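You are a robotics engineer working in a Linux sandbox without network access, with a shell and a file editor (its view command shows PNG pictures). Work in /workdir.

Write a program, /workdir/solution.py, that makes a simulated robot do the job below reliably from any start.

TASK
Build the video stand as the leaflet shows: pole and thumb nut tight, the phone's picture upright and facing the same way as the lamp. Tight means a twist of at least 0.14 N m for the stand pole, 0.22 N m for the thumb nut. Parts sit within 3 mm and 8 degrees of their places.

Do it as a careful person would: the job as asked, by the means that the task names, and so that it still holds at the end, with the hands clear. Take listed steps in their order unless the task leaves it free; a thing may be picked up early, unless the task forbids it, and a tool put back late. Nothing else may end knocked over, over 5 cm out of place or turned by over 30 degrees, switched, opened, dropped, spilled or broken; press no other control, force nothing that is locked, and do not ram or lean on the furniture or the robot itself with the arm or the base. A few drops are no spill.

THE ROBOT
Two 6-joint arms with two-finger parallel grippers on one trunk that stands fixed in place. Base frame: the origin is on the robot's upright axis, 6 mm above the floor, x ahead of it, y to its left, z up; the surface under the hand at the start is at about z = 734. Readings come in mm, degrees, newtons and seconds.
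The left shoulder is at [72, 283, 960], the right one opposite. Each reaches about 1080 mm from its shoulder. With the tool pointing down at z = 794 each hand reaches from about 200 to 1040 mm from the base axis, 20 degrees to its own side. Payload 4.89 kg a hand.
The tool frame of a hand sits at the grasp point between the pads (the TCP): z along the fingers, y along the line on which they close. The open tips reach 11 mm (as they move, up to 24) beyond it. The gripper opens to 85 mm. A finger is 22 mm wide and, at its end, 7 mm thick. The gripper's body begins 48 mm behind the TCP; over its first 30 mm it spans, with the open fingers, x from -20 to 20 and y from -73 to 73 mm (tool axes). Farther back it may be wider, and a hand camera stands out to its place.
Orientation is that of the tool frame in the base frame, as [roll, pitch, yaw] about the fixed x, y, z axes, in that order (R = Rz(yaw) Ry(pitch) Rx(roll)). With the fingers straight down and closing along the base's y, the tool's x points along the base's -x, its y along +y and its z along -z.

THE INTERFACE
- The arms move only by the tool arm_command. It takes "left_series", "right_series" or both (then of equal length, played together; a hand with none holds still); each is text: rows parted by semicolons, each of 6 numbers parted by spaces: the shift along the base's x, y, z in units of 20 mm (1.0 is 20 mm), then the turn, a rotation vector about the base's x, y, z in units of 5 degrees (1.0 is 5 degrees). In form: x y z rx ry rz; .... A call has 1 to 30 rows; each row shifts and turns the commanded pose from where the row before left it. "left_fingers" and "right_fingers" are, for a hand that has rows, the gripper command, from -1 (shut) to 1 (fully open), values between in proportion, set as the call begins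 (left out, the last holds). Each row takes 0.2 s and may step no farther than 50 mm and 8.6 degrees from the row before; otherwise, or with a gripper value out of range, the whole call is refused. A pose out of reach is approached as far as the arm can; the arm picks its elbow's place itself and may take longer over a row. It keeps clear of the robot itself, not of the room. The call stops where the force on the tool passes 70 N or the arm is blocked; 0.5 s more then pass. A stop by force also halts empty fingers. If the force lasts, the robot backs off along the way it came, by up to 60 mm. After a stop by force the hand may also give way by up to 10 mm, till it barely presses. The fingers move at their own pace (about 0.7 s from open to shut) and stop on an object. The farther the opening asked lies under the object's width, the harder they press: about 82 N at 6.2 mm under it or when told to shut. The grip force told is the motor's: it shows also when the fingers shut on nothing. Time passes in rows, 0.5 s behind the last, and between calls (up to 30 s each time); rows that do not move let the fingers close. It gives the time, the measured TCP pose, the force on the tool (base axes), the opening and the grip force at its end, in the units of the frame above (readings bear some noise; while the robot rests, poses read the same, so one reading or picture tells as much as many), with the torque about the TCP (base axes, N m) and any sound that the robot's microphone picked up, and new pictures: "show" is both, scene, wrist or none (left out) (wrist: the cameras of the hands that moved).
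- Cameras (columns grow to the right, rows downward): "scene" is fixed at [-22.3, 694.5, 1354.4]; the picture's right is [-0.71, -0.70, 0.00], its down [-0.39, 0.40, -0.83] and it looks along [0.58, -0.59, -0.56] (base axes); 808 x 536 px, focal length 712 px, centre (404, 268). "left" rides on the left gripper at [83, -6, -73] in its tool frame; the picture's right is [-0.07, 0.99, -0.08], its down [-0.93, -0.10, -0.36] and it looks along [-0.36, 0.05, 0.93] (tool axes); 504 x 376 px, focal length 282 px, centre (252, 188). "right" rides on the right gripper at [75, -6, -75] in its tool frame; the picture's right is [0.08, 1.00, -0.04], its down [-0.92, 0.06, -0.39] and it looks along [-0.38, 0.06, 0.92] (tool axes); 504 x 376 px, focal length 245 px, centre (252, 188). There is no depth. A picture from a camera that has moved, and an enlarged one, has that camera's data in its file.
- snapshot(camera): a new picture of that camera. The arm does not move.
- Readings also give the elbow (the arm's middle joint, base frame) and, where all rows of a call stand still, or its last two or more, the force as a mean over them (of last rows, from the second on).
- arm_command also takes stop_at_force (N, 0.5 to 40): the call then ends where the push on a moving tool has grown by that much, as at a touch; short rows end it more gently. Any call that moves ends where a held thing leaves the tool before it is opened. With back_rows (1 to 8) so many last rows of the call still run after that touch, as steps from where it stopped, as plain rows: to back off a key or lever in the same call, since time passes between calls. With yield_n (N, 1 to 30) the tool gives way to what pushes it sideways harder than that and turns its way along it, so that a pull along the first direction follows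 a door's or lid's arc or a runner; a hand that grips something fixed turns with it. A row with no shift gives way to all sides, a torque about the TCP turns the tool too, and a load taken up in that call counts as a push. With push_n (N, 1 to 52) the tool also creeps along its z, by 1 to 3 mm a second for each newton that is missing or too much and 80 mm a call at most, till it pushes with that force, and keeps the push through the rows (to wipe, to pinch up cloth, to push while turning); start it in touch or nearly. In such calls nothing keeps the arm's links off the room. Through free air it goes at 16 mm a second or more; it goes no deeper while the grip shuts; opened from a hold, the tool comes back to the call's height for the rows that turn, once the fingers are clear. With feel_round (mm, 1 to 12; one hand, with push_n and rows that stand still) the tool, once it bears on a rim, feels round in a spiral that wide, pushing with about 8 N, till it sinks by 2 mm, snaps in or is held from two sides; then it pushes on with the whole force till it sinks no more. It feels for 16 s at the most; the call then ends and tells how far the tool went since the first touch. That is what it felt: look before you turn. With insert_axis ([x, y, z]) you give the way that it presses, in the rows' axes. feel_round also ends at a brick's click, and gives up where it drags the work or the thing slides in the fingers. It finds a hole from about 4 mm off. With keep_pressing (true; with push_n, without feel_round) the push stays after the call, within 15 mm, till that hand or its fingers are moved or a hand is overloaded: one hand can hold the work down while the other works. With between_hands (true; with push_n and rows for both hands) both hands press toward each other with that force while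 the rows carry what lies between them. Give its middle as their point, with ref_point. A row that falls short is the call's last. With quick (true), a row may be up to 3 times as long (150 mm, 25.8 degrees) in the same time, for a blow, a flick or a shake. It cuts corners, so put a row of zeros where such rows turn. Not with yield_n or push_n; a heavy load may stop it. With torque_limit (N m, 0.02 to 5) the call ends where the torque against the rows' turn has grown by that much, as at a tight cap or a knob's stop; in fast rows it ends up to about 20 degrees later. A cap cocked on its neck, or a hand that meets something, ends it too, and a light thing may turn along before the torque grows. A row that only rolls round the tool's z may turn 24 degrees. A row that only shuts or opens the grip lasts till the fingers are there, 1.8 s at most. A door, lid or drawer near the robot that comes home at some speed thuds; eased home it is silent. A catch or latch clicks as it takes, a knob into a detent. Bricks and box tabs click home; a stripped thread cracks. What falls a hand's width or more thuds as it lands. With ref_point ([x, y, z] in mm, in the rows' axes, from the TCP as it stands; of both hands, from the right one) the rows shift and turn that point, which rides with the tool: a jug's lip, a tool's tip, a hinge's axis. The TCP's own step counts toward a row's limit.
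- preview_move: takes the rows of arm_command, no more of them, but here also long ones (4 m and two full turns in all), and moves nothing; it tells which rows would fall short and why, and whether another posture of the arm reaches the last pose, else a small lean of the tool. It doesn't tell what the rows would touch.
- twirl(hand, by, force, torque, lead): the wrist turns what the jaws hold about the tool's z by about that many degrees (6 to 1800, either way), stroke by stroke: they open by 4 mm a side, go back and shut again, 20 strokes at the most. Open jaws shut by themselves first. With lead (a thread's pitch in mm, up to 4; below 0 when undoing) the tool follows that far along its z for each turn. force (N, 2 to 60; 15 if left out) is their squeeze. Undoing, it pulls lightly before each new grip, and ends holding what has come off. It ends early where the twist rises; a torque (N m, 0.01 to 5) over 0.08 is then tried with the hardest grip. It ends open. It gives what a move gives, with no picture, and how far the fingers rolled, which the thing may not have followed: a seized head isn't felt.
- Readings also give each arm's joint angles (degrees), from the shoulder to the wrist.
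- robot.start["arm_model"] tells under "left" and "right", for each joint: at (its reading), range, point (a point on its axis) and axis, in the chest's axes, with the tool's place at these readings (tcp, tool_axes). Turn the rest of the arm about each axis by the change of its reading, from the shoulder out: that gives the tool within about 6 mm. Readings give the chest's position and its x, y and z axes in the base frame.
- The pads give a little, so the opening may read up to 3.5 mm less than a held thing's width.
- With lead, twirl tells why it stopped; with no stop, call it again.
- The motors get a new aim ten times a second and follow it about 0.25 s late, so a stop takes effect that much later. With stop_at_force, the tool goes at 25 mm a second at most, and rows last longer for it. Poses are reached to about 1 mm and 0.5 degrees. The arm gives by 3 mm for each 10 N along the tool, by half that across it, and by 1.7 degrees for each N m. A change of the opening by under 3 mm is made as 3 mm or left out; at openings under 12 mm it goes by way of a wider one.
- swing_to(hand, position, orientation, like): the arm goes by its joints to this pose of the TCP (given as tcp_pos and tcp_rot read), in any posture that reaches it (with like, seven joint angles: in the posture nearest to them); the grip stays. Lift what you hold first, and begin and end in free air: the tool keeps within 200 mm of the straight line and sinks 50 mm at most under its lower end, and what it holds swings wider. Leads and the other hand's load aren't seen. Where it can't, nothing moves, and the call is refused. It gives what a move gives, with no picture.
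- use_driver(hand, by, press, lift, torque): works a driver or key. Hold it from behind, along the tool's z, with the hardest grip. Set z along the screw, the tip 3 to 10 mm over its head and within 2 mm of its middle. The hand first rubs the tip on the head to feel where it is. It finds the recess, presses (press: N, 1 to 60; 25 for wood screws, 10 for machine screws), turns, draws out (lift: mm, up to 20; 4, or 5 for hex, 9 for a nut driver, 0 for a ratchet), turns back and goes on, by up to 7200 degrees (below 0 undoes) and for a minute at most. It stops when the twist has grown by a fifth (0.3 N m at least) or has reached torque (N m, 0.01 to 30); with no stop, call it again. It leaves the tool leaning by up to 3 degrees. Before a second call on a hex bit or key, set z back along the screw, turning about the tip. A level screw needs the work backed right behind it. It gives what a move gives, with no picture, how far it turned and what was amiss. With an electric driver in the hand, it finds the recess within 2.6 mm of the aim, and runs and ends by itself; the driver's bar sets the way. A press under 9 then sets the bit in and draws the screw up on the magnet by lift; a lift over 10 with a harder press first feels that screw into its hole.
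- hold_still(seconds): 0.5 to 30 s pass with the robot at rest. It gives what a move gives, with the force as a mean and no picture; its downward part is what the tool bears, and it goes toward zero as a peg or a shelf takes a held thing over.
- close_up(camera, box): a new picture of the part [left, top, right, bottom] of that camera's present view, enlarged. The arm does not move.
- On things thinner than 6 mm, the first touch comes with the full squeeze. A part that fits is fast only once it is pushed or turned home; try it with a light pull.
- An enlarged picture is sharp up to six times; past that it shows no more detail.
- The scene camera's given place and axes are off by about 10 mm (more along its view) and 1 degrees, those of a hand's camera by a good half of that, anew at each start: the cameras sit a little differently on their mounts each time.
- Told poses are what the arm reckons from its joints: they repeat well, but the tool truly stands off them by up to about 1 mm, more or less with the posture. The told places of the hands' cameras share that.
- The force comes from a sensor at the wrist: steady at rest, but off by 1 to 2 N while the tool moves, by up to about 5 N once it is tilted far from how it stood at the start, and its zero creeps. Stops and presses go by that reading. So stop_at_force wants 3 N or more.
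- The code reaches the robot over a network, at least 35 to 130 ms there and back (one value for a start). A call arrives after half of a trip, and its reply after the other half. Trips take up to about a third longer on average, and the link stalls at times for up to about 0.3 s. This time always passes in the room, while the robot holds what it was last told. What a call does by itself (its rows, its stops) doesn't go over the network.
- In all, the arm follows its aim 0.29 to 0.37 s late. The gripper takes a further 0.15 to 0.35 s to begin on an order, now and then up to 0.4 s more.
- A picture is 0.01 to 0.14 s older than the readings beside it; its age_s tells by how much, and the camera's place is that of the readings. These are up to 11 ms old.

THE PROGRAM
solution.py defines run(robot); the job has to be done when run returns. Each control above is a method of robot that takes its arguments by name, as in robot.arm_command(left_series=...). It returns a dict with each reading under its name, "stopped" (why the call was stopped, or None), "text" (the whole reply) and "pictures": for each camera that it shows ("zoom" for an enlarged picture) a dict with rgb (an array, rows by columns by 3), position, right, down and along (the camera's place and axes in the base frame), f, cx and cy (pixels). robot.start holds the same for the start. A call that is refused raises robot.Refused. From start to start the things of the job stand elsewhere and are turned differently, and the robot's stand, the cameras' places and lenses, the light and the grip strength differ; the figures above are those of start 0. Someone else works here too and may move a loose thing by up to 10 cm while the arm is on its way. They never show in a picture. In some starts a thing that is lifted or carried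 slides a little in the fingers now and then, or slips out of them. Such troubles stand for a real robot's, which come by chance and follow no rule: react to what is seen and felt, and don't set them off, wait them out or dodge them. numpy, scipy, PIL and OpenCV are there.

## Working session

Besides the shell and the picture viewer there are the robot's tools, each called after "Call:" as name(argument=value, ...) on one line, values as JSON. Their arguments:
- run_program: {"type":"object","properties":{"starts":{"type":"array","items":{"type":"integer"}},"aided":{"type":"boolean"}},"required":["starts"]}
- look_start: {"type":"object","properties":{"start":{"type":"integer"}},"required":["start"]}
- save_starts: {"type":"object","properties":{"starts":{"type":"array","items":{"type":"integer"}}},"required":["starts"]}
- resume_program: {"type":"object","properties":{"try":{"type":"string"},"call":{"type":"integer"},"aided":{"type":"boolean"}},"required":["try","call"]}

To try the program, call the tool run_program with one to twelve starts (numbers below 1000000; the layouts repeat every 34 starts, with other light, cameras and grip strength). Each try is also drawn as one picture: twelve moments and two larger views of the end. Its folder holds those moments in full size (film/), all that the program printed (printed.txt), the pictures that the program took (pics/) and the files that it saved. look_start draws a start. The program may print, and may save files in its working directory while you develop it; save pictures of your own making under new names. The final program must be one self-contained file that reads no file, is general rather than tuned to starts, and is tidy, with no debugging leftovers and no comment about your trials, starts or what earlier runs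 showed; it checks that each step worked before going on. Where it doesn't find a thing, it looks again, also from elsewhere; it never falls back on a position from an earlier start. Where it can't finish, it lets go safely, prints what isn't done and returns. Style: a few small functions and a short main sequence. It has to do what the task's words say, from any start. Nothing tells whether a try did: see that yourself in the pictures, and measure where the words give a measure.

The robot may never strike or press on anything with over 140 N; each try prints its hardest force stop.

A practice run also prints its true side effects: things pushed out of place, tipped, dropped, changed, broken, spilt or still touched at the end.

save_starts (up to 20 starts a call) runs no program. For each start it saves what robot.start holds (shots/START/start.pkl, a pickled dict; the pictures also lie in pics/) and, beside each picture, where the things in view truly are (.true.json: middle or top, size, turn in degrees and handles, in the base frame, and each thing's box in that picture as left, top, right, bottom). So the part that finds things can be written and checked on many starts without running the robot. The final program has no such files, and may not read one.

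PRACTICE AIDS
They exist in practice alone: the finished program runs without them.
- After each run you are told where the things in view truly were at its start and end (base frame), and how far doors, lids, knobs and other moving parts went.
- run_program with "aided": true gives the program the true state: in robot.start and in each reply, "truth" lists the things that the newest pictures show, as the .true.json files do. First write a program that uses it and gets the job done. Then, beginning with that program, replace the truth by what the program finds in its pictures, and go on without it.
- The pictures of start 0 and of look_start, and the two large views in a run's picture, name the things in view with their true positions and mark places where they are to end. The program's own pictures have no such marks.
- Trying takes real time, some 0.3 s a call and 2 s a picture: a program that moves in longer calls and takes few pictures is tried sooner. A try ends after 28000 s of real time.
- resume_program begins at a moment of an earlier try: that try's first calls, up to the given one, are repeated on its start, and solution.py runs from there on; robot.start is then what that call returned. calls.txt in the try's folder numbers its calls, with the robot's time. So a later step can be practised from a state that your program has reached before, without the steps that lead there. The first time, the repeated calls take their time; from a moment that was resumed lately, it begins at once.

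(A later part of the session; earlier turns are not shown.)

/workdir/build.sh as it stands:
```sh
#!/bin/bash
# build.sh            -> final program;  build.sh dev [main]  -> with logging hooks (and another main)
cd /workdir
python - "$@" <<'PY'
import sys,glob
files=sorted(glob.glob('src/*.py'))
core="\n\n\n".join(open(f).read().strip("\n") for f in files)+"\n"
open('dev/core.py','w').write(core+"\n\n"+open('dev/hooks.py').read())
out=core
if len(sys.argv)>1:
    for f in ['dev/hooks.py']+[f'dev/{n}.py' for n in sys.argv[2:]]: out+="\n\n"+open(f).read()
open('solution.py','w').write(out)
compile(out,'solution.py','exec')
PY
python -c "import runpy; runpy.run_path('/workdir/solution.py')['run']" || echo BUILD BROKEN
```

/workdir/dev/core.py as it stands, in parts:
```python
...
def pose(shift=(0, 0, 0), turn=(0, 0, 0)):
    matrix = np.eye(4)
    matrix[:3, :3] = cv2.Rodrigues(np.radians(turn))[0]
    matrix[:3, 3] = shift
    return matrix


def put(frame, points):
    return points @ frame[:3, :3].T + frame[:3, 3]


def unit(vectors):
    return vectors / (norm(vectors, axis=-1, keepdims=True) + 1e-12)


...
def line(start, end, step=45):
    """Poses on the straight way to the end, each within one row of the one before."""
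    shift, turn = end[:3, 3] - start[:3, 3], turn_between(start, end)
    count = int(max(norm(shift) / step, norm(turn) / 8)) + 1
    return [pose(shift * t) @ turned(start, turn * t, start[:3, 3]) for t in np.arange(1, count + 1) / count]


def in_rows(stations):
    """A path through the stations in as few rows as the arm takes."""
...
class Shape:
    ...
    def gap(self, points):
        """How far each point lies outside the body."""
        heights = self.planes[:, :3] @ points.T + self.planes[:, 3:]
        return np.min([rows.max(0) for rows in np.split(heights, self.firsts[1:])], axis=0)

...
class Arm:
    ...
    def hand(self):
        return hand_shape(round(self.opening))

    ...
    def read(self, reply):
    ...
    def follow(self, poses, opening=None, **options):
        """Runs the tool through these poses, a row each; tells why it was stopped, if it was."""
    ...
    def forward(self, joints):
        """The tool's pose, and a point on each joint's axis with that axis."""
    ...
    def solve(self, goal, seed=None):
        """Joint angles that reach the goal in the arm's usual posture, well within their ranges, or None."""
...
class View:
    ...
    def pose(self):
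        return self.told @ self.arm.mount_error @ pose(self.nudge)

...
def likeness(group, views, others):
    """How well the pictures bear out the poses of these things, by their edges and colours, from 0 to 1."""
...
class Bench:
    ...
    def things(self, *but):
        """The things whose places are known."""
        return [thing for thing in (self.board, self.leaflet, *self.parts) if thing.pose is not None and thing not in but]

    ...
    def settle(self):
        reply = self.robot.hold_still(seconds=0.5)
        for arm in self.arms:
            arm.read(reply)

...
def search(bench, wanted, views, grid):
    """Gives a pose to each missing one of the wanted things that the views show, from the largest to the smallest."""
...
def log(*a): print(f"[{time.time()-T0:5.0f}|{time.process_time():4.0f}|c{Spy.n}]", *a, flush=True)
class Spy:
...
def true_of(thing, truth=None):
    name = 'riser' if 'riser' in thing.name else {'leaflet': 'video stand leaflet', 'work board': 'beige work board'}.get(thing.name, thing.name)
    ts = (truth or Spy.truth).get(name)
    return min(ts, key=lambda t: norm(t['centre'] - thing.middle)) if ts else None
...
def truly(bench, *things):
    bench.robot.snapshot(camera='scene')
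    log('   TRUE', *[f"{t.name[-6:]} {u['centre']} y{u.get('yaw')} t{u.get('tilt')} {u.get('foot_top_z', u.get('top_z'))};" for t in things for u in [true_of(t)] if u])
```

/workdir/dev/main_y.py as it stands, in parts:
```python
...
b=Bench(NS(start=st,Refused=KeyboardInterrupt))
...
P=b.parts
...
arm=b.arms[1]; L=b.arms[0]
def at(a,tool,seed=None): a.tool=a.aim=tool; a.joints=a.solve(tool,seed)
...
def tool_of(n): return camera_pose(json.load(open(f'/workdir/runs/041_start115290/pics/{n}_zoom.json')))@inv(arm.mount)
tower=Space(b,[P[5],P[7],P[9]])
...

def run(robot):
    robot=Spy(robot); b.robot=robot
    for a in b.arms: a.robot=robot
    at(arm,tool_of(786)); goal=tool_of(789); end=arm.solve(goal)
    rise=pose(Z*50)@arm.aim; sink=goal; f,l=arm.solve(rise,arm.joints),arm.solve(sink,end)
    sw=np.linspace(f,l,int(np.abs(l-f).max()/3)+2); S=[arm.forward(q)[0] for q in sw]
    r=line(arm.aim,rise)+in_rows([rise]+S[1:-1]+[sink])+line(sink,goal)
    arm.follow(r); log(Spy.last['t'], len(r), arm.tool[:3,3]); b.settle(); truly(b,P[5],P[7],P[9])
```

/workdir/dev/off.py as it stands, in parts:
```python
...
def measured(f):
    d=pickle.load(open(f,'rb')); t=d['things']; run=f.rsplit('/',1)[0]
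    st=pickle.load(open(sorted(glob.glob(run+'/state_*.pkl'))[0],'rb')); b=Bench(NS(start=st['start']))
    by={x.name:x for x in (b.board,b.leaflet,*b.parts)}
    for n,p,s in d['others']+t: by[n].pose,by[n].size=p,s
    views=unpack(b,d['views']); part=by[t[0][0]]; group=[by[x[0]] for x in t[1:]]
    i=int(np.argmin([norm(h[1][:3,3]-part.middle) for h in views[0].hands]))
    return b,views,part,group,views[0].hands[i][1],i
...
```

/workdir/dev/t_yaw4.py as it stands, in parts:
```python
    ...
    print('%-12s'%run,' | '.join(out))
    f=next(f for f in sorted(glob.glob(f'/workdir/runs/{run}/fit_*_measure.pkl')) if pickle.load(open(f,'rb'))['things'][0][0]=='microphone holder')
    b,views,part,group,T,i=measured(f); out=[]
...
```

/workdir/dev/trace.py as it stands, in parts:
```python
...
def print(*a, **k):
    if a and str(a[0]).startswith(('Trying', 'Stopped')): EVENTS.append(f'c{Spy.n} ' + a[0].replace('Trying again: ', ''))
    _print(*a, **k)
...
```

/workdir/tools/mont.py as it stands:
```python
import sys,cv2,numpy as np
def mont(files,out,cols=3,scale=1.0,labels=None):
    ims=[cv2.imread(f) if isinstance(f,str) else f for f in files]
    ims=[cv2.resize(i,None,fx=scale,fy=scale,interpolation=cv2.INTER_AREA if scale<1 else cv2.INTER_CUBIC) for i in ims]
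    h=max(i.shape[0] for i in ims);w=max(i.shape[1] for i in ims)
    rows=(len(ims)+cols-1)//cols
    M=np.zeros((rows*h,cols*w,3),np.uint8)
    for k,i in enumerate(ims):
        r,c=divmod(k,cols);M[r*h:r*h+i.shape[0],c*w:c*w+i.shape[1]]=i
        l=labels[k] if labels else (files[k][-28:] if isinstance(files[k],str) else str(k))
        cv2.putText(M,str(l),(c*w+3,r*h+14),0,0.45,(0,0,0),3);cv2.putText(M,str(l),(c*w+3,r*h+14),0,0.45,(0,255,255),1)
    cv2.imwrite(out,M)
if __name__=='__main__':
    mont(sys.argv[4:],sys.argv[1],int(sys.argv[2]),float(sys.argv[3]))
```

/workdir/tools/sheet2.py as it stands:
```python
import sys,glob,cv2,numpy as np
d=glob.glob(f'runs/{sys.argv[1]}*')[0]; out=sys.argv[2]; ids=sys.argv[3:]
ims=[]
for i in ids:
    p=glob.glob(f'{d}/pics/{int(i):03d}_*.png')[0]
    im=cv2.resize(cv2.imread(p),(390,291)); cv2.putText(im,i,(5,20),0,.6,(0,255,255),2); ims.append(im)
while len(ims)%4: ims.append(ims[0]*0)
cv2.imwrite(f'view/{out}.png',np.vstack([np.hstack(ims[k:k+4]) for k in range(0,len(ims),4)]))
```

```bash
cd /workdir && sed -n 60,283p src/d_vision.py
```

```text
    def project(self, points):
        local = put(inv(self.pose), points)
        return local[..., :2] / np.maximum(local[..., 2:], 1) * self.focal + self.centre

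    def frames(self, pixels):
        return ((pixels > 2) & (pixels < np.array(self.image.shape[1::-1]) - 3)).all(-1)

    def shows(self, points, others):
        """Whether the points are in the picture and not behind a hand or one of the other things."""
        bodies = self.hands + [(thing.shape, thing.frame) for thing in others]
        return self.frames(self.project(points)) & in_sight(points, self.eye, bodies)

    @cached_property
    def clear(self):
        """The pixels that the hands leave free."""
        rows, columns = np.mgrid[4:self.image.shape[0]:8, 4:self.image.shape[1]:8]
        rays = np.c_[(np.c_[columns.ravel(), rows.ravel()] - self.centre) / self.focal, np.ones(rows.size)]
        free = self.shows(put(self.pose, rays * self.grain * self.focal), []).reshape(rows.shape)
        return cv2.resize(cv2.erode(free.astype(np.uint8), np.ones((3, 3))), self.image.shape[1::-1]) > 0

    @cached_property
    def colours(self):
        """For each of the parts' colours, how well each pixel has it, from -100 to 100."""
        hue, saturation, value = cv2.split(cv2.cvtColor(self.blurred(0.8) + np.float32(4), cv2.COLOR_RGB2HSV))
        value = value / np.percentile(value[::4, ::4], 85)

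        def tint(middle, spread, least):
            off = np.abs((hue - middle + 180) % 360 - 180)
            return ramp(off, spread + 4, spread) * ramp(saturation, least - 0.06, least + 0.04) * ramp(value, 0.08, 0.16)
        tints = [tint(220, 20, 0.45), tint(-3, 19, 0.5), tint(44, 21, 0.4), tint(155, 40, 0.25)]
        plain = 1 - np.max(tints, axis=0)
        beige = tint(45, 35, 0.11) * ramp(value, 0.3, 0.45) * plain
        return np.stack([*map(graded, (ramp(value, 0.68, 0.48) * plain, ramp(value, 0.35, 0.55) * plain, beige, *tints))])

    @cached_property
    def evidence(self):
        """The colour maps and, after them, a map for each direction of how near an edge is; 0 where a hand is."""
        image = self.blurred(max(0.8, 0.5 / self.grain))
        slope_x, slope_y = (cv2.Sobel(image, cv2.CV_32F, *order, scale=0.25) for order in ((1, 0), (0, 1)))
        scale, width = max(1, 0.6 / self.grain) / (image.mean(2) + 40), 2 * round(1.5 / self.grain) + 1
        maps = list(self.colours)
        for angle in np.arange(DIRECTIONS) * np.pi / DIRECTIONS:
            slope = cv2.addWeighted(slope_x, np.cos(angle), slope_y, np.sin(angle), 0)
            power = np.einsum("ijk,ijk->ij", slope, slope)
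            aligned = power / (np.einsum("ijk,ijk->ij", slope_x, slope_x) + np.einsum("ijk,ijk->ij", slope_y, slope_y) + 1)
            strength = aligned ** 3 * power / (power + (0.2 / scale) ** 2)
            maps.append(graded(cv2.blur(cv2.dilate(strength, np.ones((width, width))), (width, width))))
        return np.stack(maps) * self.clear

    def sample(self, layers, pixels):
        columns, rows = np.moveaxis(pixels.round().astype(int), -1, 0)
        _, height, width = self.evidence.shape
        return self.evidence[layers, rows.clip(0, height - 1), columns.clip(0, width - 1)] * self.frames(pixels)

    def unexplained(self, colour, points, others):
        """Whether each point shows the colour where none of the other things would give it."""
        known = np.zeros(self.image.shape[:2], np.uint8)
        for thing in filter(self.covers, others):
            for own, hull in zip(thing.shape.colours, thing.shape.hulls):
                if own in (colour, ANY):
                    corners = self.project(put(thing.frame, hull.points)).clip(-1e4, 1e4).round().astype(np.int32)
                    cv2.fillConvexPoly(known, cv2.convexHull(corners), 1)
        pixels = self.project(points)
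        known = ndimage.map_coordinates(cv2.dilate(known, np.ones((7, 7))), pixels.T[::-1], order=0)
        return (self.sample(colour, pixels) > 0) & (known == 0)

    def agreement(self, thing, places, origin):
        """A quick score for the thing, shifted from the origin to each of the places."""
        eye, shifts = put(inv(thing.frame), self.eye), (self.project(places) - self.project(origin))[:, None]
        (edges, across, _), (skin, colours) = thing.shape.seen_edges(eye, 110), thing.shape.seen_skin(eye, 70)
        pixels = self.project(put(thing.frame, edges))
        right, down = (self.project(put(thing.frame, edges + across)) - pixels).T
        directions = ANY + np.round(np.arctan2(down, right) / np.pi * DIRECTIONS).astype(int) % DIRECTIONS
        return sum(self.sample(layers, at + shifts).sum(1) / max(1, len(layers))
                   for layers, at in [(directions, pixels), (colours, self.project(put(thing.frame, skin)))])

    def has(self, colours, pixels):
        """How well each pixel has its colour, from 0 to 1."""
        columns, rows = np.moveaxis(pixels.round().astype(int), -1, 0)
        _, height, width = self.colours.shape
        return self.colours[colours % ANY, rows.clip(0, height - 1), columns.clip(0, width - 1)] / 200 + 0.5

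    def nearest_edges(self, points, across, colours, reach):
        """For points on a model's edges: how far off the pictured edge is, and how much it counts."""
        reach = max(reach, 3 * self.grain)
        steps, stride = np.linspace(-reach, reach, 25), reach / 12 / self.grain
        pixels = self.project(points[:, None] + across[:, None] * steps[:, None]).astype(np.float32)
        profile = cv2.remap(self.blurred(max(0.7, round(0.6 * stride, 1))), pixels, None, cv2.INTER_CUBIC,
                            borderMode=cv2.BORDER_REPLICATE).astype(float)
        slope = norm(profile[:, 2:] - profile[:, :-2], axis=2) / min(1, stride)
        before, here, after = slope[:, :-2], slope[:, 1:-1], slope[:, 2:]
        contrast = (here / (profile[:, 2:-2].mean(2) + 40)) ** 2
        weights = ((here >= before) & (here > after)) * contrast / (contrast + 0.06)
        weights *= np.exp(-(1.5 * steps[2:-2] / reach) ** 2)
        aside = unit(pixels[:, -1:] - pixels[:, :1]) * (2 + stride)
        within, beyond = (self.has(colours[:, None], pixels[:, 2:-2] + way * aside) for way in (-1, 1))
        weights *= np.where(colours[:, None] == ANY, 0.7, (0.1 + 0.9 * within) * (1 - 0.7 * beyond * (colours[:, None] != PALE)))
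        best = np.arange(len(points)), weights.argmax(1)
        between = np.clip(0.5 * (before - after)[best] / ((before - 2 * here + after)[best] - 1e-6), -1, 1)
        return steps[best[1] + 2] + between * reach / 12, weights[best]

    def outline(self, thing, others, reach):
        """The thing's edge points that show here and the way across each, with what nearest_edges tells about them."""
        points, across, colours = thing.shape.seen_edges(put(inv(thing.frame), self.eye), 700)
        points, across = put(thing.frame, points), across @ thing.pose[:3, :3].T
        shown = self.shows(points, [other for other in others if other.name != thing.name])
        if not shown.any():
            return np.zeros((0, 3)), np.zeros((0, 3)), np.zeros(0), np.zeros(0)
        return (points[shown], across[shown], *self.nearest_edges(points[shown], across[shown], colours[shown], reach))

    def covers(self, thing):
        """The share of the thing that lies within the picture."""
        return self.frames(self.project(put(thing.frame, thinned(thing.shape.cloud, 80)))).mean()


def fit(groups, views, others, reaches, calibrate=False, level=(), locked=0 * Z):
    """Moves each group of things as one until their edges lie on the pictured ones, in ever finer rounds.

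    The first thing of a group counts most; if it is among the level ones, the group keeps its tilt. The first group
    doesn't turn about the locked axis. With calibrate, the cameras' mounts and the size of the very first thing are
    found as well. Gives each group's likeness.
    """
    arms = list(dict.fromkeys(view.arm for view in views))
    sizes = [6] * len(groups) + [3] * len(views) + [6] * len(arms) + [1]
    keys = [id(item) for item in (*groups, *views, *arms)] + ["size"]
    slots = dict(zip(keys, np.split(np.arange(sum(sizes)), np.cumsum(sizes))))

    def motion(points, across, pivot):
        return np.c_[across, np.radians(np.cross(points - pivot, across))]

    for reach in reaches:
        blocks, offsets, weights = [np.zeros((0, sum(sizes)))], [[]], [[]]
        for view, group in product(views, groups):
            for thing in filter(view.covers, group):
                points, across, offset, weight = view.outline(thing, others, reach)
                block, axes = np.zeros((len(points), sum(sizes))), view.pose[:3, :3]
                block[:, slots[id(group)]] = motion(points, across, group[0].middle)
                block[:, slots[id(view)]] = -across @ axes
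                if calibrate:
                    block[:, slots[id(view.arm)]] = -motion(points, across, view.eye) @ np.kron(np.eye(2), axes)
                    block[:, -1] = (thing is groups[0][0]) * (across * (points - thing.pose[:3, 3])).sum(1) / 300
                blocks.append(block)
                offsets.append(offset)
                weights.append(weight * (1 if thing is group[0] else 0.15))
        stiffness, pull = np.full(sum(sizes), 0.02), np.zeros(sum(sizes))
        for view in views:
            stiffness[slots[id(view)]], pull[slots[id(view)]] = 8, -8 * view.nudge
        for group in groups:
            stiffness[slots[id(group)][3:5]] += 1e6 * (group[0] in level)
        stiffness = np.diag(stiffness)
        stiffness[3:6, 3:6] += 1e6 * np.outer(locked, locked)
        step = robust_step(np.vstack(blocks), np.concatenate(offsets), np.concatenate(weights), stiffness, pull, reach)
        for group in groups:
            (shift, turn), pivot = step[slots[id(group)]].reshape(2, 3), group[0].middle
            for thing in group:
                thing.pose = pose(shift) @ turned(thing.pose, turn, pivot)
        for view in views:
            view.nudge = view.nudge + step[slots[id(view)]]
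        for arm in arms:
            arm.mount_error = arm.mount_error @ pose(*step[slots[id(arm)]].reshape(2, 3))
        groups[0][0].size *= 1 + step[-1] / 300
    scores = [likeness(group, views, others) for group in groups]
    for view in views:
        view.nudge = np.zeros(3)
    return scores


def robust_step(jacobian, offsets, weights, stiffness, pull, reach):
    """Damped least squares that pays less and less heed to stray offsets."""
    step = np.zeros(len(stiffness))
    for spread in (0.8, 0.5, 0.3, 0.25, 0.25):
        weighted = jacobian.T * weights / (1 + ((offsets - jacobian @ step) / (spread * reach)) ** 2) ** 2
        step = np.linalg.solve(weighted @ jacobian + stiffness, weighted @ offsets + pull)
    return step


def likeness(group, views, others):
    """How well the pictures bear out the poses of these things, by their edges and colours, from 0 to 1."""
    edges, colours = [], []
    for thing, view in product(group, views):
        if view.covers(thing):
            edges += list(view.outline(thing, others, 1.5)[3] / thing.kind.crispness)
            points, expected = thing.shape.seen_skin(put(inv(thing.frame), view.eye), 300)
            points = put(thing.frame, points)
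            shown = view.shows(points, [other for other in others if other.name != thing.name])
            colours += list(view.has(expected[shown], view.project(points[shown])))
    return np.mean(edges) * np.mean(colours) if min(len(edges), len(colours)) > 15 else 0.0


def coloured(colour, views, grid):
    """Which points of the grid have the colour from most sides."""
    points = grid.reshape(-1, 3)
    left = np.arange(len(points))
    agree, differ = np.zeros((2, len(points)), np.int8)
    for view in views:
        votes = view.sample(colour, view.project(points[left]))
        agree[left] += votes > 0
        differ[left] += votes < 0
        left = left[differ[left] <= len(views) / 3]
    return ((agree >= 2) & (agree >= 1.5 * differ + 1)).reshape(grid.shape[:3])


def blobs(colour, views, grid, chosen, others):
    """Clumps of the chosen points whose colour the known things don't account for, largest first."""
    fresh = np.zeros(chosen.shape, np.int8)
    fresh[chosen] = sum(view.unexplained(colour, grid[chosen], others).astype(int) for view in views)
    labels, points = ndimage.label(fresh >= 2)[0][fresh >= 2], grid[fresh >= 2]
    return sorted((points[labels == label] for label in np.unique(labels)), key=len, reverse=True)


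def guesses(thing, tilt, views, places):
    """The thing at rest in this tilt, turned and placed in the two ways that match the pictures best, with scores."""
    anchor, middle, ranked = thing.shape.hulls[0].points.mean(0), places.mean(0), []
    upright = tilt[0] % 180 == 0 and tilt[1] == 0
    for yaw in range(0, thing.kind.symmetry if upright else 360, 5 if thing.shape.radius > 65 else ROUND):
        attitude = pose(turn=Z * yaw) @ pose(turn=(*tilt, 0))
        height = -put(attitude, thing.shape.corners - anchor)[:, 2].min() * thing.size * Z
        guess = replace(thing, pose=pose(middle + height) @ attitude @ pose(-anchor * thing.size))
        score = sum(view.agreement(guess, places + height, middle + height) for view in views) + np.zeros(len(places))
        ranked.append((score.max(), replace(thing, pose=pose(places[score.argmax()] - middle) @ guess.pose)))
    return best_first(ranked)[:2]
```

```bash
cd /workdir && python - <<'E'
import re,glob,collections,numpy as np
D=collections.defaultdict(list)
for f in sorted(glob.glob('runs/0[23]*_start*/printed.txt')):
    if int(f[5:8]) not in (28,30,34,35,38,39): continue
    part=None; sd=False
    for l in open(f):
        m=re.search(r'===== (.*)',l)
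        if m: part=m.group(1)
        if 'set_down' in l: sd=True
        m=re.search(r'lowered (\S+) d .*F \[(.*?)\]',l)
        if m:
            if not sd: D[part].append((float(m.group(1)),float(m.group(2).split(',')[2])))
            sd=False
for k,v in D.items():
    v=sorted(v,key=lambda x:x[1]); print(k,len(v),'lowest force',v[:6],'deepest',sorted(v)[:3])
E
```

```text
stand pole 30 lowest force [(5.6, -3.3), (4.5, -2.7), (4.7, -2.7), (4.3, -2.5), (4.7, -2.4), (4.0, -2.3)] deepest [(4.0, -2.3), (4.0, 0.1), (4.1, 0.3)]
cross bar 32 lowest force [(21.4, -1.2), (19.9, -0.6), (0.5, -0.3), (0.2, 0.1), (0.2, 0.2), (0.7, 0.2)] deepest [(-0.2, 0.3), (-0.2, 0.5), (-0.0, 0.2)]
thumb nut 42 lowest force [(7.2, -4.1), (8.7, -1.9), (8.4, -0.9), (7.7, -0.7), (6.4, -0.5), (7.4, -0.5)] deepest [(6.2, 0.7), (6.3, 1.1), (6.4, -0.5)]
lamp's riser 39 lowest force [(9.2, -0.7), (3.7, -0.6), (8.5, -0.6), (7.7, -0.4), (1.6, -0.2), (0.5, 0.0)] deepest [(-0.2, 1.5), (-0.1, 0.7), (-0.1, 2.4)]
microphone's riser 34 lowest force [(8.6, -0.9), (8.5, -0.9), (7.7, -0.6), (8.8, 0.2), (0.3, 0.4), (0.2, 0.4)] deepest [(-0.2, 1.1), (-0.1, 0.6), (-0.0, 0.6)]
phone cradle 35 lowest force [(7.0, -1.4), (8.9, -0.3), (0.2, -0.1), (7.0, 0.1), (8.6, 0.1), (0.1, 0.1)] deepest [(-0.6, 1.8), (-0.5, 1.6), (-0.3, 0.7)]
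microphone holder 45 lowest force [(-0.4, -0.4), (-0.8, 0.1), (-0.6, 0.2), (-0.6, 0.4), (8.1, 0.4), (-0.4, 0.4)] deepest [(-1.3, 0.5), (-1.0, 1.1), (-0.9, 1.1)]
video lamp 35 lowest force [(-0.0, -0.4), (0.2, -0.4), (8.0, -0.1), (-0.1, 0.0), (0.4, 0.1), (-0.2, 0.1)] deepest [(-0.7, 1.4), (-0.5, 1.5), (-0.4, 2.1)]
microphone 28 lowest force [(-0.4, 0.1), (0.1, 0.2), (-0.4, 0.3), (-0.3, 0.4), (-0.7, 0.5), (-0.6, 0.5)] deepest [(-0.7, 0.5), (-0.7, 1.6), (-0.6, 0.5)]
amber diffuser 31 lowest force [(0.3, 0.2), (0.6, 0.3), (0.7, 0.6), (-0.4, 0.7), (1.0, 0.7), (0.3, 0.8)] deepest [(-0.4, 0.7), (-0.4, 0.9), (-0.2, 1.2)]
lamp battery 28 lowest force [(0.3, -0.3), (-2.4, 0.0), (0.2, 0.1), (0.5, 0.2), (-0.0, 0.4), (0.2, 0.4)] deepest [(-2.4, 0.0), (-0.7, 0.5), (-0.6, 2.2)]
windscreen 26 lowest force [(-1.9, 0.1), (-2.5, 0.1), (-3.6, 0.5), (-3.2, 0.6), (-2.3, 0.9), (-2.7, 1.2)] deepest [(-3.9, 1.5), (-3.8, 2.1), (-3.6, 0.5)]
demo phone 29 lowest force [(0.5, -0.8), (-0.5, -0.6), (0.1, -0.2), (0.1, -0.2), (0.1, -0.1), (1.0, -0.1)] deepest [(-0.5, -0.6), (-0.4, 1.3), (-0.3, 1.5)]
```

```bash
cd /workdir && cat dev/off.py; ls runs/*/fit_*_measure.pkl | wc -l; ls runs/*/fit_*_sits.pkl | wc -l; ls -d runs/*/ | wc -l; df -h . | tail -1; cat dev/fake.py; cat dev/par.sh
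```

```text
import os; os.environ["OFFLINE"]="1"
import sys,glob; sys.path[:0]=['/workdir/dev','/workdir/tools']
import core
from core import *
from mont import mont
from types import SimpleNamespace as NS
def unpack(b,packed):
    out=[]
    for p in packed:
        arm=b.arms[p['side']=='right']; arm.white=np.ones(3); arm.mount_error=p['mount_error']
        t=p['told']
        v=View(arm,dict(right=t[:3,0],down=t[:3,1],along=t[:3,2],position=t[:3,3],f=p['focal'],cx=p['centre'][0]+.5,cy=p['centre'][1]+.5),cv2.imdecode(p['png'],1),p['grain']*p['focal'],[(hand_shape(o),f) for o,f in p['hands']])
        out.append(v)
    return out
def survey_of(s):
    f=sorted(glob.glob(f'/workdir/runs/*_start{s}/survey.pkl'))[-1]
    d=pickle.load(open(f,'rb')); b=Bench(NS(start=d['start'])); b.board.pose,b.board.size=d['board']
    return b,unpack(b,d['views']),d['truth']
def calibrated(s):
    b,views,truth=survey_of(s); calibrate(b,views); return b,views,truth
HAVE=sorted({int(f.split('start')[1].split('/')[0]) for f in glob.glob('/workdir/runs/01[1-9]_*/survey.pkl')+glob.glob('/workdir/runs/0[2-9]?_*/survey.pkl')+glob.glob('/workdir/runs/[1-9]??_*/survey.pkl')})
def crops(b,views,p,n=5,r=40,zoom=3):
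    out=[]
    for v in sorted([v for v in views if v.shows(p[None],[])[0]],key=lambda v:norm(v.eye-p)/v.focal)[:n]:
        im=overlay(v,b.things(),b.things(),zoom); u=v.project(p)*zoom
        out.append(cv2.getRectSubPix(im,(2*r*zoom,2*r*zoom),(float(u[0]),float(u[1]))))
    return out+[np.zeros((8,8,3),np.uint8)]*(n-len(out))
def measured(f):
    d=pickle.load(open(f,'rb')); t=d['things']; run=f.rsplit('/',1)[0]
    st=pickle.load(open(sorted(glob.glob(run+'/state_*.pkl'))[0],'rb')); b=Bench(NS(start=st['start']))
    by={x.name:x for x in (b.board,b.leaflet,*b.parts)}
    for n,p,s in d['others']+t: by[n].pose,by[n].size=p,s
    views=unpack(b,d['views']); part=by[t[0][0]]; group=[by[x[0]] for x in t[1:]]
    i=int(np.argmin([norm(h[1][:3,3]-part.middle) for h in views[0].hands]))
    return b,views,part,group,views[0].hands[i][1],i
def from_pics(run,state,a,z):
    """views rebuilt from the run's pictures a..z: list of (number, view, wide)"""
    b=load_state(NS(Refused=KeyboardInterrupt),f'/workdir/runs/{run}/state_{state}.pkl'); P=[]
    for f in glob.glob(f'/workdir/runs/{run}/pics/*_zoom.png'):
        n=int(f.split('/')[-1].split('_')[0])
        if a<=n<=z: P.append(dict(json.load(open(f[:-3]+'json')),n=n,file=f))
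    P.sort(key=lambda p:p['n']); out=[]
    def rgb(p): return cv2.imread(p['file'])[...,::-1]
    while P:
        p=P[0]; wide=len(P)>3 and norm(np.subtract(P[3]['position'],p['position']))<1
        arm=min(b.arms,key=lambda a:abs(p['f']/2-a.focal)) if wide else b.arms[int(p['position'][1]<-50)]
        hands=[(hand_shape(85),camera_pose(p)@inv(arm.mount))]
        if wide:
            im=joined(*(joined(rgb(u),rgb(l)).swapaxes(0,1) for u,l in (P[:2],P[2:4]))).swapaxes(0,1)
            out.append((p['n'],View(arm,p,im,1.5*arm.focal,hands),True)); P=P[4:]
        else: out.append((p['n'],View(arm,p,rgb(p),220,hands),False)); P=P[1:]
    return b,out
def pics_of(run,n,k=2):
    """numbers of the first and last of the k pictures that end with call n"""
    calls=[int(l.split()[0]) for l in open(f'/workdir/runs/{run}/calls.txt') if 'close_up' in l]
    nums=sorted(int(f.split('/')[-1].split('_')[0]) for f in glob.glob(f'/workdir/runs/{run}/pics/*_zoom.png'))
    i=calls.index(n)-len(calls); return nums[i-k+1],nums[i]
755
642
109
/dev/vda        252G  8.3G   73G  11% /
"""Kinematic dry run: perfect vision, perfect arm."""
from off import *
import traceback
OUT=[]
def say(*a): OUT.append(' '.join(map(str,a)))
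def follow(self,poses,opening=None,**o):
    if opening is not None: self.opening=max(opening,getattr(self,'stop',0))
    for p in poses:
        j=self.solve(p,self.joints)
        if j is None:
            j=self.solve(p)
            if j is None: FAULT[0]+=1; continue
        self.joints=j
    self.aim=self.tool=poses[-1]; ROWS[0]+=len(poses)+2.5
    if self.load: self.load.pose=self.tool@self.hold
ROWS=[0]; FAULT=[0]
Arm.follow=follow; Bench.settle=lambda s:None
Bench.close_view=lambda s,arm,t,span:NS(eye=arm.eye,project=lambda p:np.zeros(2),grain=1,agreement=lambda t,*a:-abs(turn_between(t.pose,s.parts[2].pose)[2]))
core.fit=lambda groups,views,*a,**k:[.6*bool(views)]*len(groups); core.phone_marks=lambda *a:0
_g=core.grasp
def grasp(b,part,plan):
    say('%s%.1f %.0f/%.0f'%(plan.arm.side[0],plan.cost,lean(part.pose@inv(plan.hold)),lean(plan.target@inv(plan.hold)))+('' if part is CUR[0] else '('+part.name[-5:]+')'))
    plan.arm.stop=plan.width; _g(b,part,plan)
core.grasp=grasp
def lower(arm,target,depth): arm.move(target@inv(arm.hold)); return 0
core.lower=lower; core.catch_thread=lambda *a:True
def screw(b,part,plan): b.park(b.other(plan.arm)) or say('NOPARK'); core.let_go(plan.arm); return True
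core.screw_tight=screw
def wrap(name,tag):
    f=getattr(core,name)
    def g(*a,**k): say(tag); return f(*a,**k)
    setattr(core,name,g)
wrap('shove','SHOVE'); wrap('set_down','DOWN'); wrap('hand_over','RELAY')
_cv=core.close_views
def close_views(b,t):
    v=_cv(b,t)
    if len(v)<2: say('VIEWS%d'%len(v))
    return v
core.close_views=close_views
_m=core.measure
def measure(b,arm,*g):
    o=b.other(arm); p=put(inv(o.tool@o.mount),arm.load.pose[:3,3])
    if p[2]>420 or norm(p[:2])>.6*p[2]: say('NOWATCH')
    return _m(b,arm,*g)
core.measure=measure
core.print=lambda *a:say('!!',*a) if not a[0].startswith('The') else None
core.sweep=lambda *a:[]; core.search=lambda *a:None
CUR=[None]
def one(b,part):
    CUR[0]=part; OUT.clear(); t0=time.time()
    try: core.install(b,part)
    except Setback as e: say('FAIL',e)
    except Exception: say('CRASH',traceback.format_exc()[-330:]); say('x')
    if not part.fitted:
        for a in b.arms: a.load=None
        part.pose=part.seats()[0]; part.fitted=True
    if time.time()-t0>8: say('%.0fs'%(time.time()-t0))
    return list(OUT)
def layout(s):
    f=f'/workdir/dev/rec/state{s}.pkl'
    if not os.path.exists(f):
        import subprocess; subprocess.run([sys.executable,'-c',f"from t5 import *;b=loaded({s})[0];save_state(b,'tmp{s}');os.rename('state_tmp{s}.pkl','{f}')"])
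    return load_state(NS(Refused=KeyboardInterrupt),f)
def brief(part,o): return part.name[-6:]+' '+' '.join(o)[:420]+'; ' if len(o)>(3 if part.kind is POLE else 1) or o[0]=='SHOVE' or float(o[0][1:].split()[0])>12 else ''
if __name__=='__main__':
    for s in sys.argv[1:]:
        b=layout(s); ROWS[0]=FAULT[0]=0; print(s,end=': ')
        for part in b.parts[1:]:
            if part.pose is not None: print(brief(part,one(b,part)),end='')
        print('| faults',FAULT[0],flush=True)
#!/bin/bash
# par.sh script args... : splits the args over two processes
cd /workdir/dev; export OMP_NUM_THREADS=1 OPENBLAS_NUM_THREADS=1; s=$1; shift; a=(); b=(); i=0
for x in "$@"; do if (( i++ % 2 )); then b+=($x); else a+=($x); fi; done
python $s "${a[@]}" > /tmp/a.txt 2>&1 & python $s "${b[@]}" > /tmp/b.txt 2>&1; wait; cat /tmp/a.txt /tmp/b.txt
```

```bash
cd /workdir && cat > dev/t_par.py <<'E'
from off import *
for run in sys.argv[1:]:
    for f in sorted(glob.glob(f'/workdir/runs/{run}/fit_*_measure.pkl')):
        try: b,views,part,group,_,_=measured(f)
        except Exception as e: continue
        if not group: continue
        others=b.things(); par=part.parent
        wrong=[likeness([replace(par,pose=pose(s)@par.pose)],views,others) for s in (X*15,-X*15,Y*15,-Y*15)]
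        print(run,f.split('_')[-2],part.name.replace(' ','_'),'%.2f'%likeness([par],views,others),'%.2f'%max(wrong),flush=True)
E
timeout 560 dev/par.sh t_par.py $(cd runs; ls -d 03[4589]_* | tr '\n' ' ') > /tmp/par.txt; python - <<'E'
import collections
D=collections.defaultdict(list)
for l in open('/tmp/par.txt'):
    w=l.split()
    if len(w)==5: D[w[2]].append((float(w[3]),float(w[4])))
    else: print(l[:200])
for k,v in D.items(): print(k,len(v),sorted(x[0] for x in v)[:6],'wrong',sorted(x[1] for x in v)[-4:])
E
```

```text
stand_pole 20 [0.49, 0.53, 0.56, 0.57, 0.57, 0.59] wrong [0.06, 0.06, 0.06, 0.06]
cross_bar 22 [0.24, 0.25, 0.26, 0.26, 0.27, 0.28] wrong [0.07, 0.07, 0.08, 0.09]
thumb_nut 20 [0.0, 0.0, 0.0, 0.0, 0.0, 0.1] wrong [0.1, 0.1, 0.13, 0.14]
lamp's_riser 29 [0.42, 0.49, 0.5, 0.53, 0.54, 0.55] wrong [0.13, 0.13, 0.13, 0.29]
microphone's_riser 23 [0.38, 0.46, 0.5, 0.5, 0.51, 0.51] wrong [0.15, 0.16, 0.16, 0.2]
phone_cradle 24 [0.44, 0.44, 0.45, 0.45, 0.45, 0.46] wrong [0.18, 0.19, 0.23, 0.28]
microphone_holder 27 [0.28, 0.29, 0.36, 0.39, 0.4, 0.42] wrong [0.08, 0.08, 0.1, 0.11]
video_lamp 25 [0.22, 0.27, 0.27, 0.27, 0.27, 0.27] wrong [0.07, 0.08, 0.08, 0.09]
microphone 18 [0.4, 0.48, 0.49, 0.52, 0.53, 0.54] wrong [0.07, 0.07, 0.07, 0.08]
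amber_diffuser 21 [0.24, 0.24, 0.25, 0.3, 0.36, 0.37] wrong [0.13, 0.14, 0.17, 0.17]
lamp_battery 18 [0.29, 0.32, 0.33, 0.34, 0.34, 0.35] wrong [0.1, 0.1, 0.1, 0.11]
windscreen 17 [0.16, 0.51, 0.52, 0.55, 0.56, 0.57] wrong [0.07, 0.08, 0.08, 0.1]
demo_phone 16 [0.39, 0.43, 0.43, 0.47, 0.48, 0.48] wrong [0.22, 0.23, 0.25, 0.26]
```

```bash
cd /workdir && for r in runs/04[2-9]_start115290 runs/05[01]_start115290; do echo "== $r $(head -c 400 $r/printed.txt)"; done; cat > dev/main_y.py.new <<'E'
E
python - <<'E'
s=open('/workdir/dev/main_y.py').read()
s=s[:s.index('def run(robot)')]+'''def run(robot):
    robot=Spy(robot); b.robot=robot
    for a in b.arms: a.robot=robot
    start=tool_of(786); at(arm,start); goal=tool_of(789); end=arm.solve(goal); j0=arm.joints.copy()
    def way(u0,u1):
        rise=pose(Z*u0)@start; sink=pose(Z*u1)@goal; f,l=arm.solve(rise,j0),arm.solve(sink,end)
        sw=np.linspace(f,l,int(np.abs(l-f).max()/3)+2); S=[arm.forward(q)[0] for q in sw]
        return line(start,rise)+in_rows([rise]+S[1:-1]+[sink])+line(sink,goal)
    r=way(50,0); g=[arm.hand.gap(put(inv(t),tower.points)).min() for t in r]; i=int(np.argmin(g))
    to=unit((P[9].middle-put(r[i],np.array([85,0,-98.])))*(1,1,0)); log(np.round(g),to)
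    for d in (0,1.5,3,5,8):
        rr=[pose(to*d*(abs(k-i)<3))@t for k,t in enumerate(r)]
        arm.follow(rr); b.settle(); log('offset',d); truly(b,P[5],P[7],P[9])
        if true_of(P[9]).get('tilt',0)>8: break
        arm.follow(way(0,110)[::-1]+[start,start])
'''
open('/workdir/dev/main_y.py','w').write(s)
E
rm dev/main_y.py.new; ./build.sh dev main_y 2>&1 | tail -2
```

```text
== runs/043_start115290 {'name': 'beige work board', 'centre': [497.0, -97.0, 744.0], 'size': [628.0, 285.0, 25.0], 'yaw': -99.0, 'tilt': 0, 'foot_top_z': [731.0, 756.0], 'box': [210, 0, 504, 225]} {'name': 'video stand leaflet', 'centre': [860.0, -98.0, 864.0], 'size': [420.0, 193.0, 265.0], 'yaw': -93.0, 'tilt': 0, 'foot_top_z': [731.0, 997.0], 'box': [256, 233, 504, 376]}
[('stand foot', array([ 511., -172.,  756.])),
== runs/044_start115290 {'left_tcp_pos': [329.8, 339.4, 1179.0], 'left_tcp_rot': [180.0, -0.4, 179.9], 'left_joint angles': [-11.8, -32.6, 0.0, 107.3, 74.3, 90.1, -11.9], 'right_tcp_pos': [531.9, -28.0, 843.4], 'right_tcp_rot': [-179.8, 25.1, 135.3], 'right_joint angles': [36.7, 30.4, 0.0, 103.3, 137.4, 114.8, 80.6]}
t: 1463.4
left_tcp_pos: [329.8, 339.4, 1179.0]
left_tcp_rot: [180.0, -0.4, 179.9]
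left_wrist_force: [1.3,
== runs/045_start115290 t: 1454.6
left_tcp_pos: [329.5, 339.4, 1179.1]
left_tcp_rot: [180.0, -0.3, 179.9]
left_wrist_force: [0.5, 0.4, -0.1]
left_moment: [-0.07, 0.09, 0.04]
left_opening: 85.2
left_grip_force: 0.2
left_joint angles: [-11.8, -32.7, 0.0, 107.3, 74.3, 90.1, -11.9]
left_elbow: [-163.1, 365.8, 1318.1]
right_tcp_pos: [579.1, -136.8, 843.4]
right_tcp_rot: [-179.8, 24.9, -104.9]
right_wrist_force: [-0.4, 0.4, 2.
== runs/046_start115290 [    6|   1|c1] 1453.8 19 [ 579.4 -136.8  843.5]
[    7|   1|c3]    TRUE  riser [461.0, -258.0, 836.0] y-122.0 t0 [817.0, 855.0]; holder [461.0, -258.0, 860.0] y-29.0 t0 [844.0, 877.0]; ophone [461.0, -258.0, 891.0] y72.0 t0 [860.0, 922.0];
== runs/050_start115290 [    3|   1|c1] 1451.8 19 [ 579.5 -136.9  843.5]
[    5|   1|c3]    TRUE  riser [461.0, -258.0, 836.0] y-122.0 t0 [817.0, 855.0]; holder [461.0, -258.0, 860.0] y-29.0 t0 [844.0, 877.0]; ophone [461.0, -258.0, 891.0] y72.0 t0 [860.0, 922.0];
== runs/051_start115290 [    3|   1|c1] 1451.6 18 [ 579.4 -136.9  843.6]
[    4|   1|c3]    TRUE  riser [461.0, -258.0, 836.0] y-122.0 t0 [817.0, 855.0]; holder [461.0, -258.0, 860.0] y-29.0 t0 [844.0, 877.0]; ophone [461.0, -258.0, 891.0] y72.0 t0 [860.0, 922.0];
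```

Call:
resume_program(try="041_start115290", call=736, aided=true)

```text
start 115290: the program ran to its end; ended at 1500 s after 20 calls; force stops 0; side effects: none; picture: runs/055_start115290/film.png
truly, at the start (base frame, mm): stand foot middle [510.0, -173.0, 756.0], turned -19.0 degrees; cross bar middle [433.0, -63.0, 749.0], turned 69.0 degrees; riser middle [453.0, 269.0, 751.0], turned -15.0 degrees; riser middle [488.0, -368.0, 762.0], turned -87.0 degrees; phone cradle middle [537.0, 116.0, 758.0], turned 81.0 degrees; demo phone middle [525.0, -342.0, 773.0], turned 80.0 degrees; video lamp middle [711.0, 1.0, 760.0], turned 17.0 degrees; amber diffuser middle [376.0, -242.0, 770.0], turned -102.0 degrees; lamp battery middle [346.0, 1.0, 759.0], turned -167.0 degrees; microphone holder middle [313.0, -350.0, 760.0], turned -73.0 degrees; microphone middle [560.0, 30.0, 774.0], turned 80.0 degrees; windscreen middle [343.0, -452.0, 749.0]; stand pole middle [364.0, 176.0, 745.0], turned -100.0 degrees; thumb nut middle [492.0, 146.0, 751.0], turned -34.0 degrees; beige work board middle [497.0, -97.0, 744.0], turned -99.0 degrees; video stand leaflet middle [860.0, -98.0, 864.0], turned -93.0 degrees
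truly, at the end (base frame, mm): stand foot middle [511.0, -172.0, 756.0], turned -22.0 degrees; cross bar middle [494.0, -162.0, 822.0], turned -121.0 degrees; riser middle [563.0, -87.0, 836.0], turned -31.0 degrees; riser middle [461.0, -258.0, 836.0], turned -122.0 degrees; phone cradle middle [472.0, -149.0, 832.0], turned 59.0 degrees; demo phone middle [525.0, -342.0, 773.0], turned 80.0 degrees; video lamp middle [567.0, -89.0, 872.0], turned -122.0 degrees; amber diffuser middle [556.0, -83.0, 886.0], turned 58.0 degrees; lamp battery middle [587.0, -69.0, 749.0], turned 54.0 degrees; microphone holder middle [461.0, -258.0, 860.0], turned -29.0 degrees; microphone middle [461.0, -258.0, 891.0], turned 72.0 degrees; windscreen middle [343.0, -452.0, 749.0]; stand pole middle [511.0, -172.0, 799.0], turned 74.0 degrees; thumb nut middle [511.0, -172.0, 835.0], turned 114.0 degrees; beige work board middle [497.0, -97.0, 744.0], turned -99.0 degrees
[    0|   0|c0] [70. 95. 84. 71. 58. 45. 30. 21. 35. 48. 46. 27.  9.  5. 17. 36. 46. 46.] [-1.  -0.1 -0. ]
[    4|   0|c2] offset 0
[    4|   0|c3]    TRUE  riser [461.0, -258.0, 836.0] y-122.0 t0 [817.0, 855.0]; holder [461.0, -258.0, 860.0] y-29.0 t0 [844.0, 877.0]; ophone [461.0, -258.0, 891.0] y72.0 t0 [860.0, 922.0];
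[   10|   0|c6] offset 1.5
[   11|   0|c7]    TRUE  riser [461.0, -258.0, 836.0] y-122.0 t0 [817.0, 855.0]; holder [461.0, -258.0, 860.0] y-29.0 t0 [844.0, 877.0]; ophone [461.0, -258.0, 891.0] y72.0 t0 [860.0, 922.0];
[   17|   0|c10] offset 3
[   17|   0|c11]    TRUE  riser [461.0, -258.0, 836.0] y-122.0 t0 [817.0, 855.0]; holder [461.0, -258.0, 860.0] y-29.0 t0 [844.0, 877.0]; ophone [461.0, -258.0, 891.0] y72.0 t0 [860.0, 922.0];
[   24|   0|c14] offset 5
[   26|   0|c15]    TRUE  riser [461.0, -258.0, 836.0] y-122.0 t0 [817.0, 855.0]; holder [461.0, -258.0, 860.0] y-29.0 t0 [844.0, 877.0]; ophone [461.0, -258.0, 891.0] y72.0 t0 [860.0, 922.0];
[   32|   0|c18] offset 8
[   33|   1|c19]    TRUE  riser [461.0, -258.0, 836.0] y-122.0 t0 [817.0, 855.0]; holder [461.0, -258.0, 860.0] y-29.0 t0 [844.0, 877.0]; ophone [461.0, -258.0, 891.0] y72.0 t0 [860.0, 922.0];
```

```bash
cd /workdir && cp dev/final_v1.py solution.py; tail -n +9 runs/045_start115290/printed.txt | cut -c1-1500; ls runs/045_start115290 runs/045_start115290/film; python tools/sheet2.py 041_start115290 view/s9.png 777 778 779 780 783 784 785 786 789 792 2>&1 | tail -1; ls runs/041_start115290/pics | awk -F_ '$1>=780 && $1<=795' | grep png | tr '\n' ' '
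```

```text
left_elbow: [-163.1, 365.8, 1318.1]
right_tcp_pos: [579.1, -136.8, 843.4]
right_tcp_rot: [-179.8, 24.9, -104.9]
right_wrist_force: [-0.4, 0.4, 2.1]
right_moment: [-0.19, 0.02, 0.04]
right_opening: 85.2
right_grip_force: 0.0
right_joint angles: [5.8, 22.7, 0.0, 118.6, 150.8, 66.8, -67.3]
right_elbow: [222.0, -396.1, 1352.1]
right joints allow a turn about the tool's z of: [240.0, -100.0]
chest position: [-0.1, 0.2, 960.0]
chest axes: [[1.0, 0.0, 0.0], [0.0, 1.0, 0.0], [0.0, 0.0, 1.0]]
[    7|   0|c2]    TRUE  riser [462.0, -255.0, 840.0] y-121.0 t14 [819.0, 861.0]; holder [466.0, -249.0, 865.0] y-31.0 t19 [844.0, 885.0]; ophone [472.0, -240.0, 893.0] y76.0 t22 [860.0, 927.0];
[   14|   1|c5]    TRUE  riser [462.0, -255.0, 840.0] y-121.0 t14 [819.0, 861.0]; holder [466.0, -249.0, 865.0] y-31.0 t19 [845.0, 885.0]; ophone [472.0, -240.0, 893.0] y76.0 t22 [860.0, 927.0];
runs/045_start115290:
calls.txt
film
film.png
pics
printed.txt
solution.py

runs/045_start115290/film:
00_1447s.png
01_1447s.png
02_1456s.png
03_1456s.png
04_1456s.png
05_1456s.png
06_1462s.png
07_1462s.png
08_1462s.png
09_1462s.png
10_1462s.png
11_1462s.png
780_zoom.png 783_zoom.png 784_zoom.png 785_zoom.png 786_zoom.png 789_zoom.png 792_zoom.png 
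```

```bash
cd /workdir && python - <<'E'
s=open('/workdir/dev/main_y.py').read()
s=s[:s.index('    r=way(50,0)')]+'''    for back,up in ((60,0),(0,50),(0,0)):
        r=way(0,up,back); log(back,up,len(r),np.round([arm.hand.gap(put(inv(t),tower.points)).min() for t in r]),np.round([norm((t-goal)[:3,3]) for t in r]))
        arm.follow(r); log(Spy.last['t']); b.settle(); truly(b,P[5],P[7],P[9])
        if true_of(P[9]).get('tilt',0)>8: break
        arm.follow(way(0,110)[::-1]+[start,start])
'''
s=s.replace("def way(u0,u1):","def way(u0,u1,back=0):").replace("sink=pose(Z*u1)@goal;","sink=pose(Z*u1)@goal@pose(-Z*back);")
open('/workdir/dev/main_y.py','w').write(s)
E
./build.sh dev main_y 2>&1 | tail -2
```

```text
(no output)
```

Call:
resume_program(try="041_start115290", call=736, aided=true)

```text
start 115290: the program ran to its end; ended at 1479 s after 12 calls; force stops 0; side effects: none; picture: runs/056_start115290/film.png
truly, at the start (base frame, mm): stand foot middle [510.0, -173.0, 756.0], turned -19.0 degrees; cross bar middle [433.0, -63.0, 749.0], turned 69.0 degrees; riser middle [453.0, 269.0, 751.0], turned -15.0 degrees; riser middle [488.0, -368.0, 762.0], turned -87.0 degrees; phone cradle middle [537.0, 116.0, 758.0], turned 81.0 degrees; demo phone middle [525.0, -342.0, 773.0], turned 80.0 degrees; video lamp middle [711.0, 1.0, 760.0], turned 17.0 degrees; amber diffuser middle [376.0, -242.0, 770.0], turned -102.0 degrees; lamp battery middle [346.0, 1.0, 759.0], turned -167.0 degrees; microphone holder middle [313.0, -350.0, 760.0], turned -73.0 degrees; microphone middle [560.0, 30.0, 774.0], turned 80.0 degrees; windscreen middle [343.0, -452.0, 749.0]; stand pole middle [364.0, 176.0, 745.0], turned -100.0 degrees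; thumb nut middle [492.0, 146.0, 751.0], turned -34.0 degrees; beige work board middle [497.0, -97.0, 744.0], turned -99.0 degrees; video stand leaflet middle [860.0, -98.0, 864.0], turned -93.0 degrees
truly, at the end (base frame, mm): stand foot middle [511.0, -172.0, 756.0], turned -22.0 degrees; cross bar middle [494.0, -163.0, 822.0], turned -119.0 degrees; riser middle [560.0, -85.0, 836.0], turned -29.0 degrees; riser middle [463.0, -260.0, 836.0], turned -119.0 degrees; phone cradle middle [472.0, -151.0, 832.0], turned 61.0 degrees; demo phone middle [525.0, -342.0, 773.0], turned 80.0 degrees; video lamp middle [564.0, -87.0, 872.0], turned -119.0 degrees; amber diffuser middle [554.0, -82.0, 886.0], turned 61.0 degrees; lamp battery middle [587.0, -69.0, 749.0], turned 54.0 degrees; microphone holder middle [464.0, -260.0, 860.0], turned -29.0 degrees; microphone middle [464.0, -260.0, 891.0], turned 74.0 degrees; windscreen middle [343.0, -452.0, 749.0]; stand pole middle [511.0, -172.0, 799.0], turned 76.0 degrees; thumb nut middle [511.0, -172.0, 835.0], turned 116.0 degrees; beige work board middle [497.0, -97.0, 744.0], turned -99.0 degrees
[    0|   0|c0] 60 0 18 [46. 42. 39. 32. 21. 14.  7. 15. 27. 42. 54. 43. 32. 20. 30. 46. 46. 46.] [259. 245. 230. 215. 201. 186. 172. 158. 144. 130. 117. 104.  91.  79.  68.  60.  30.   0.]
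[    3|   0|c1] 1451.6
[    4|   0|c3]    TRUE  riser [461.0, -258.0, 836.0] y-122.0 t0 [817.0, 855.0]; holder [461.0, -258.0, 860.0] y-29.0 t0 [844.0, 877.0]; ophone [461.0, -258.0, 891.0] y72.0 t0 [860.0, 922.0];
[    7|   0|c4] 0 50 18 [46. 42. 38. 32. 21. 13. 10. 26. 39. 56. 45. 32. 20. 16. 35. 46. 46. 46.] [259. 243. 227. 211. 195. 179. 164. 148. 133. 118. 103.  89.  76.  64.  53.  50.  25.   0.]
[   10|   0|c5] 1462.1
[   12|   0|c7]    TRUE  riser [461.0, -258.0, 836.0] y-121.0 t0 [817.0, 855.0]; holder [461.0, -258.0, 860.0] y-29.0 t0 [844.0, 877.0]; ophone [461.0, -258.0, 891.0] y72.0 t0 [860.0, 922.0];
[   14|   0|c8] 0 0 17 [46. 41. 35. 24.  9. -1.  7. 19. 38. 29. 13. -0.  0. 15. 36. 46. 46.] [259. 241. 223. 204. 186. 167. 149. 131. 113.  95.  77.  59.  41.  24.   7.   0.   0.]
[   19|   1|c9] 1472.4
[   20|   1|c11]    TRUE  riser [463.0, -260.0, 836.0] y-119.0 t0 [817.0, 855.0]; holder [464.0, -260.0, 860.0] y-29.0 t0 [844.0, 877.0]; ophone [464.0, -260.0, 891.0] y74.0 t0 [860.0, 922.0];
```

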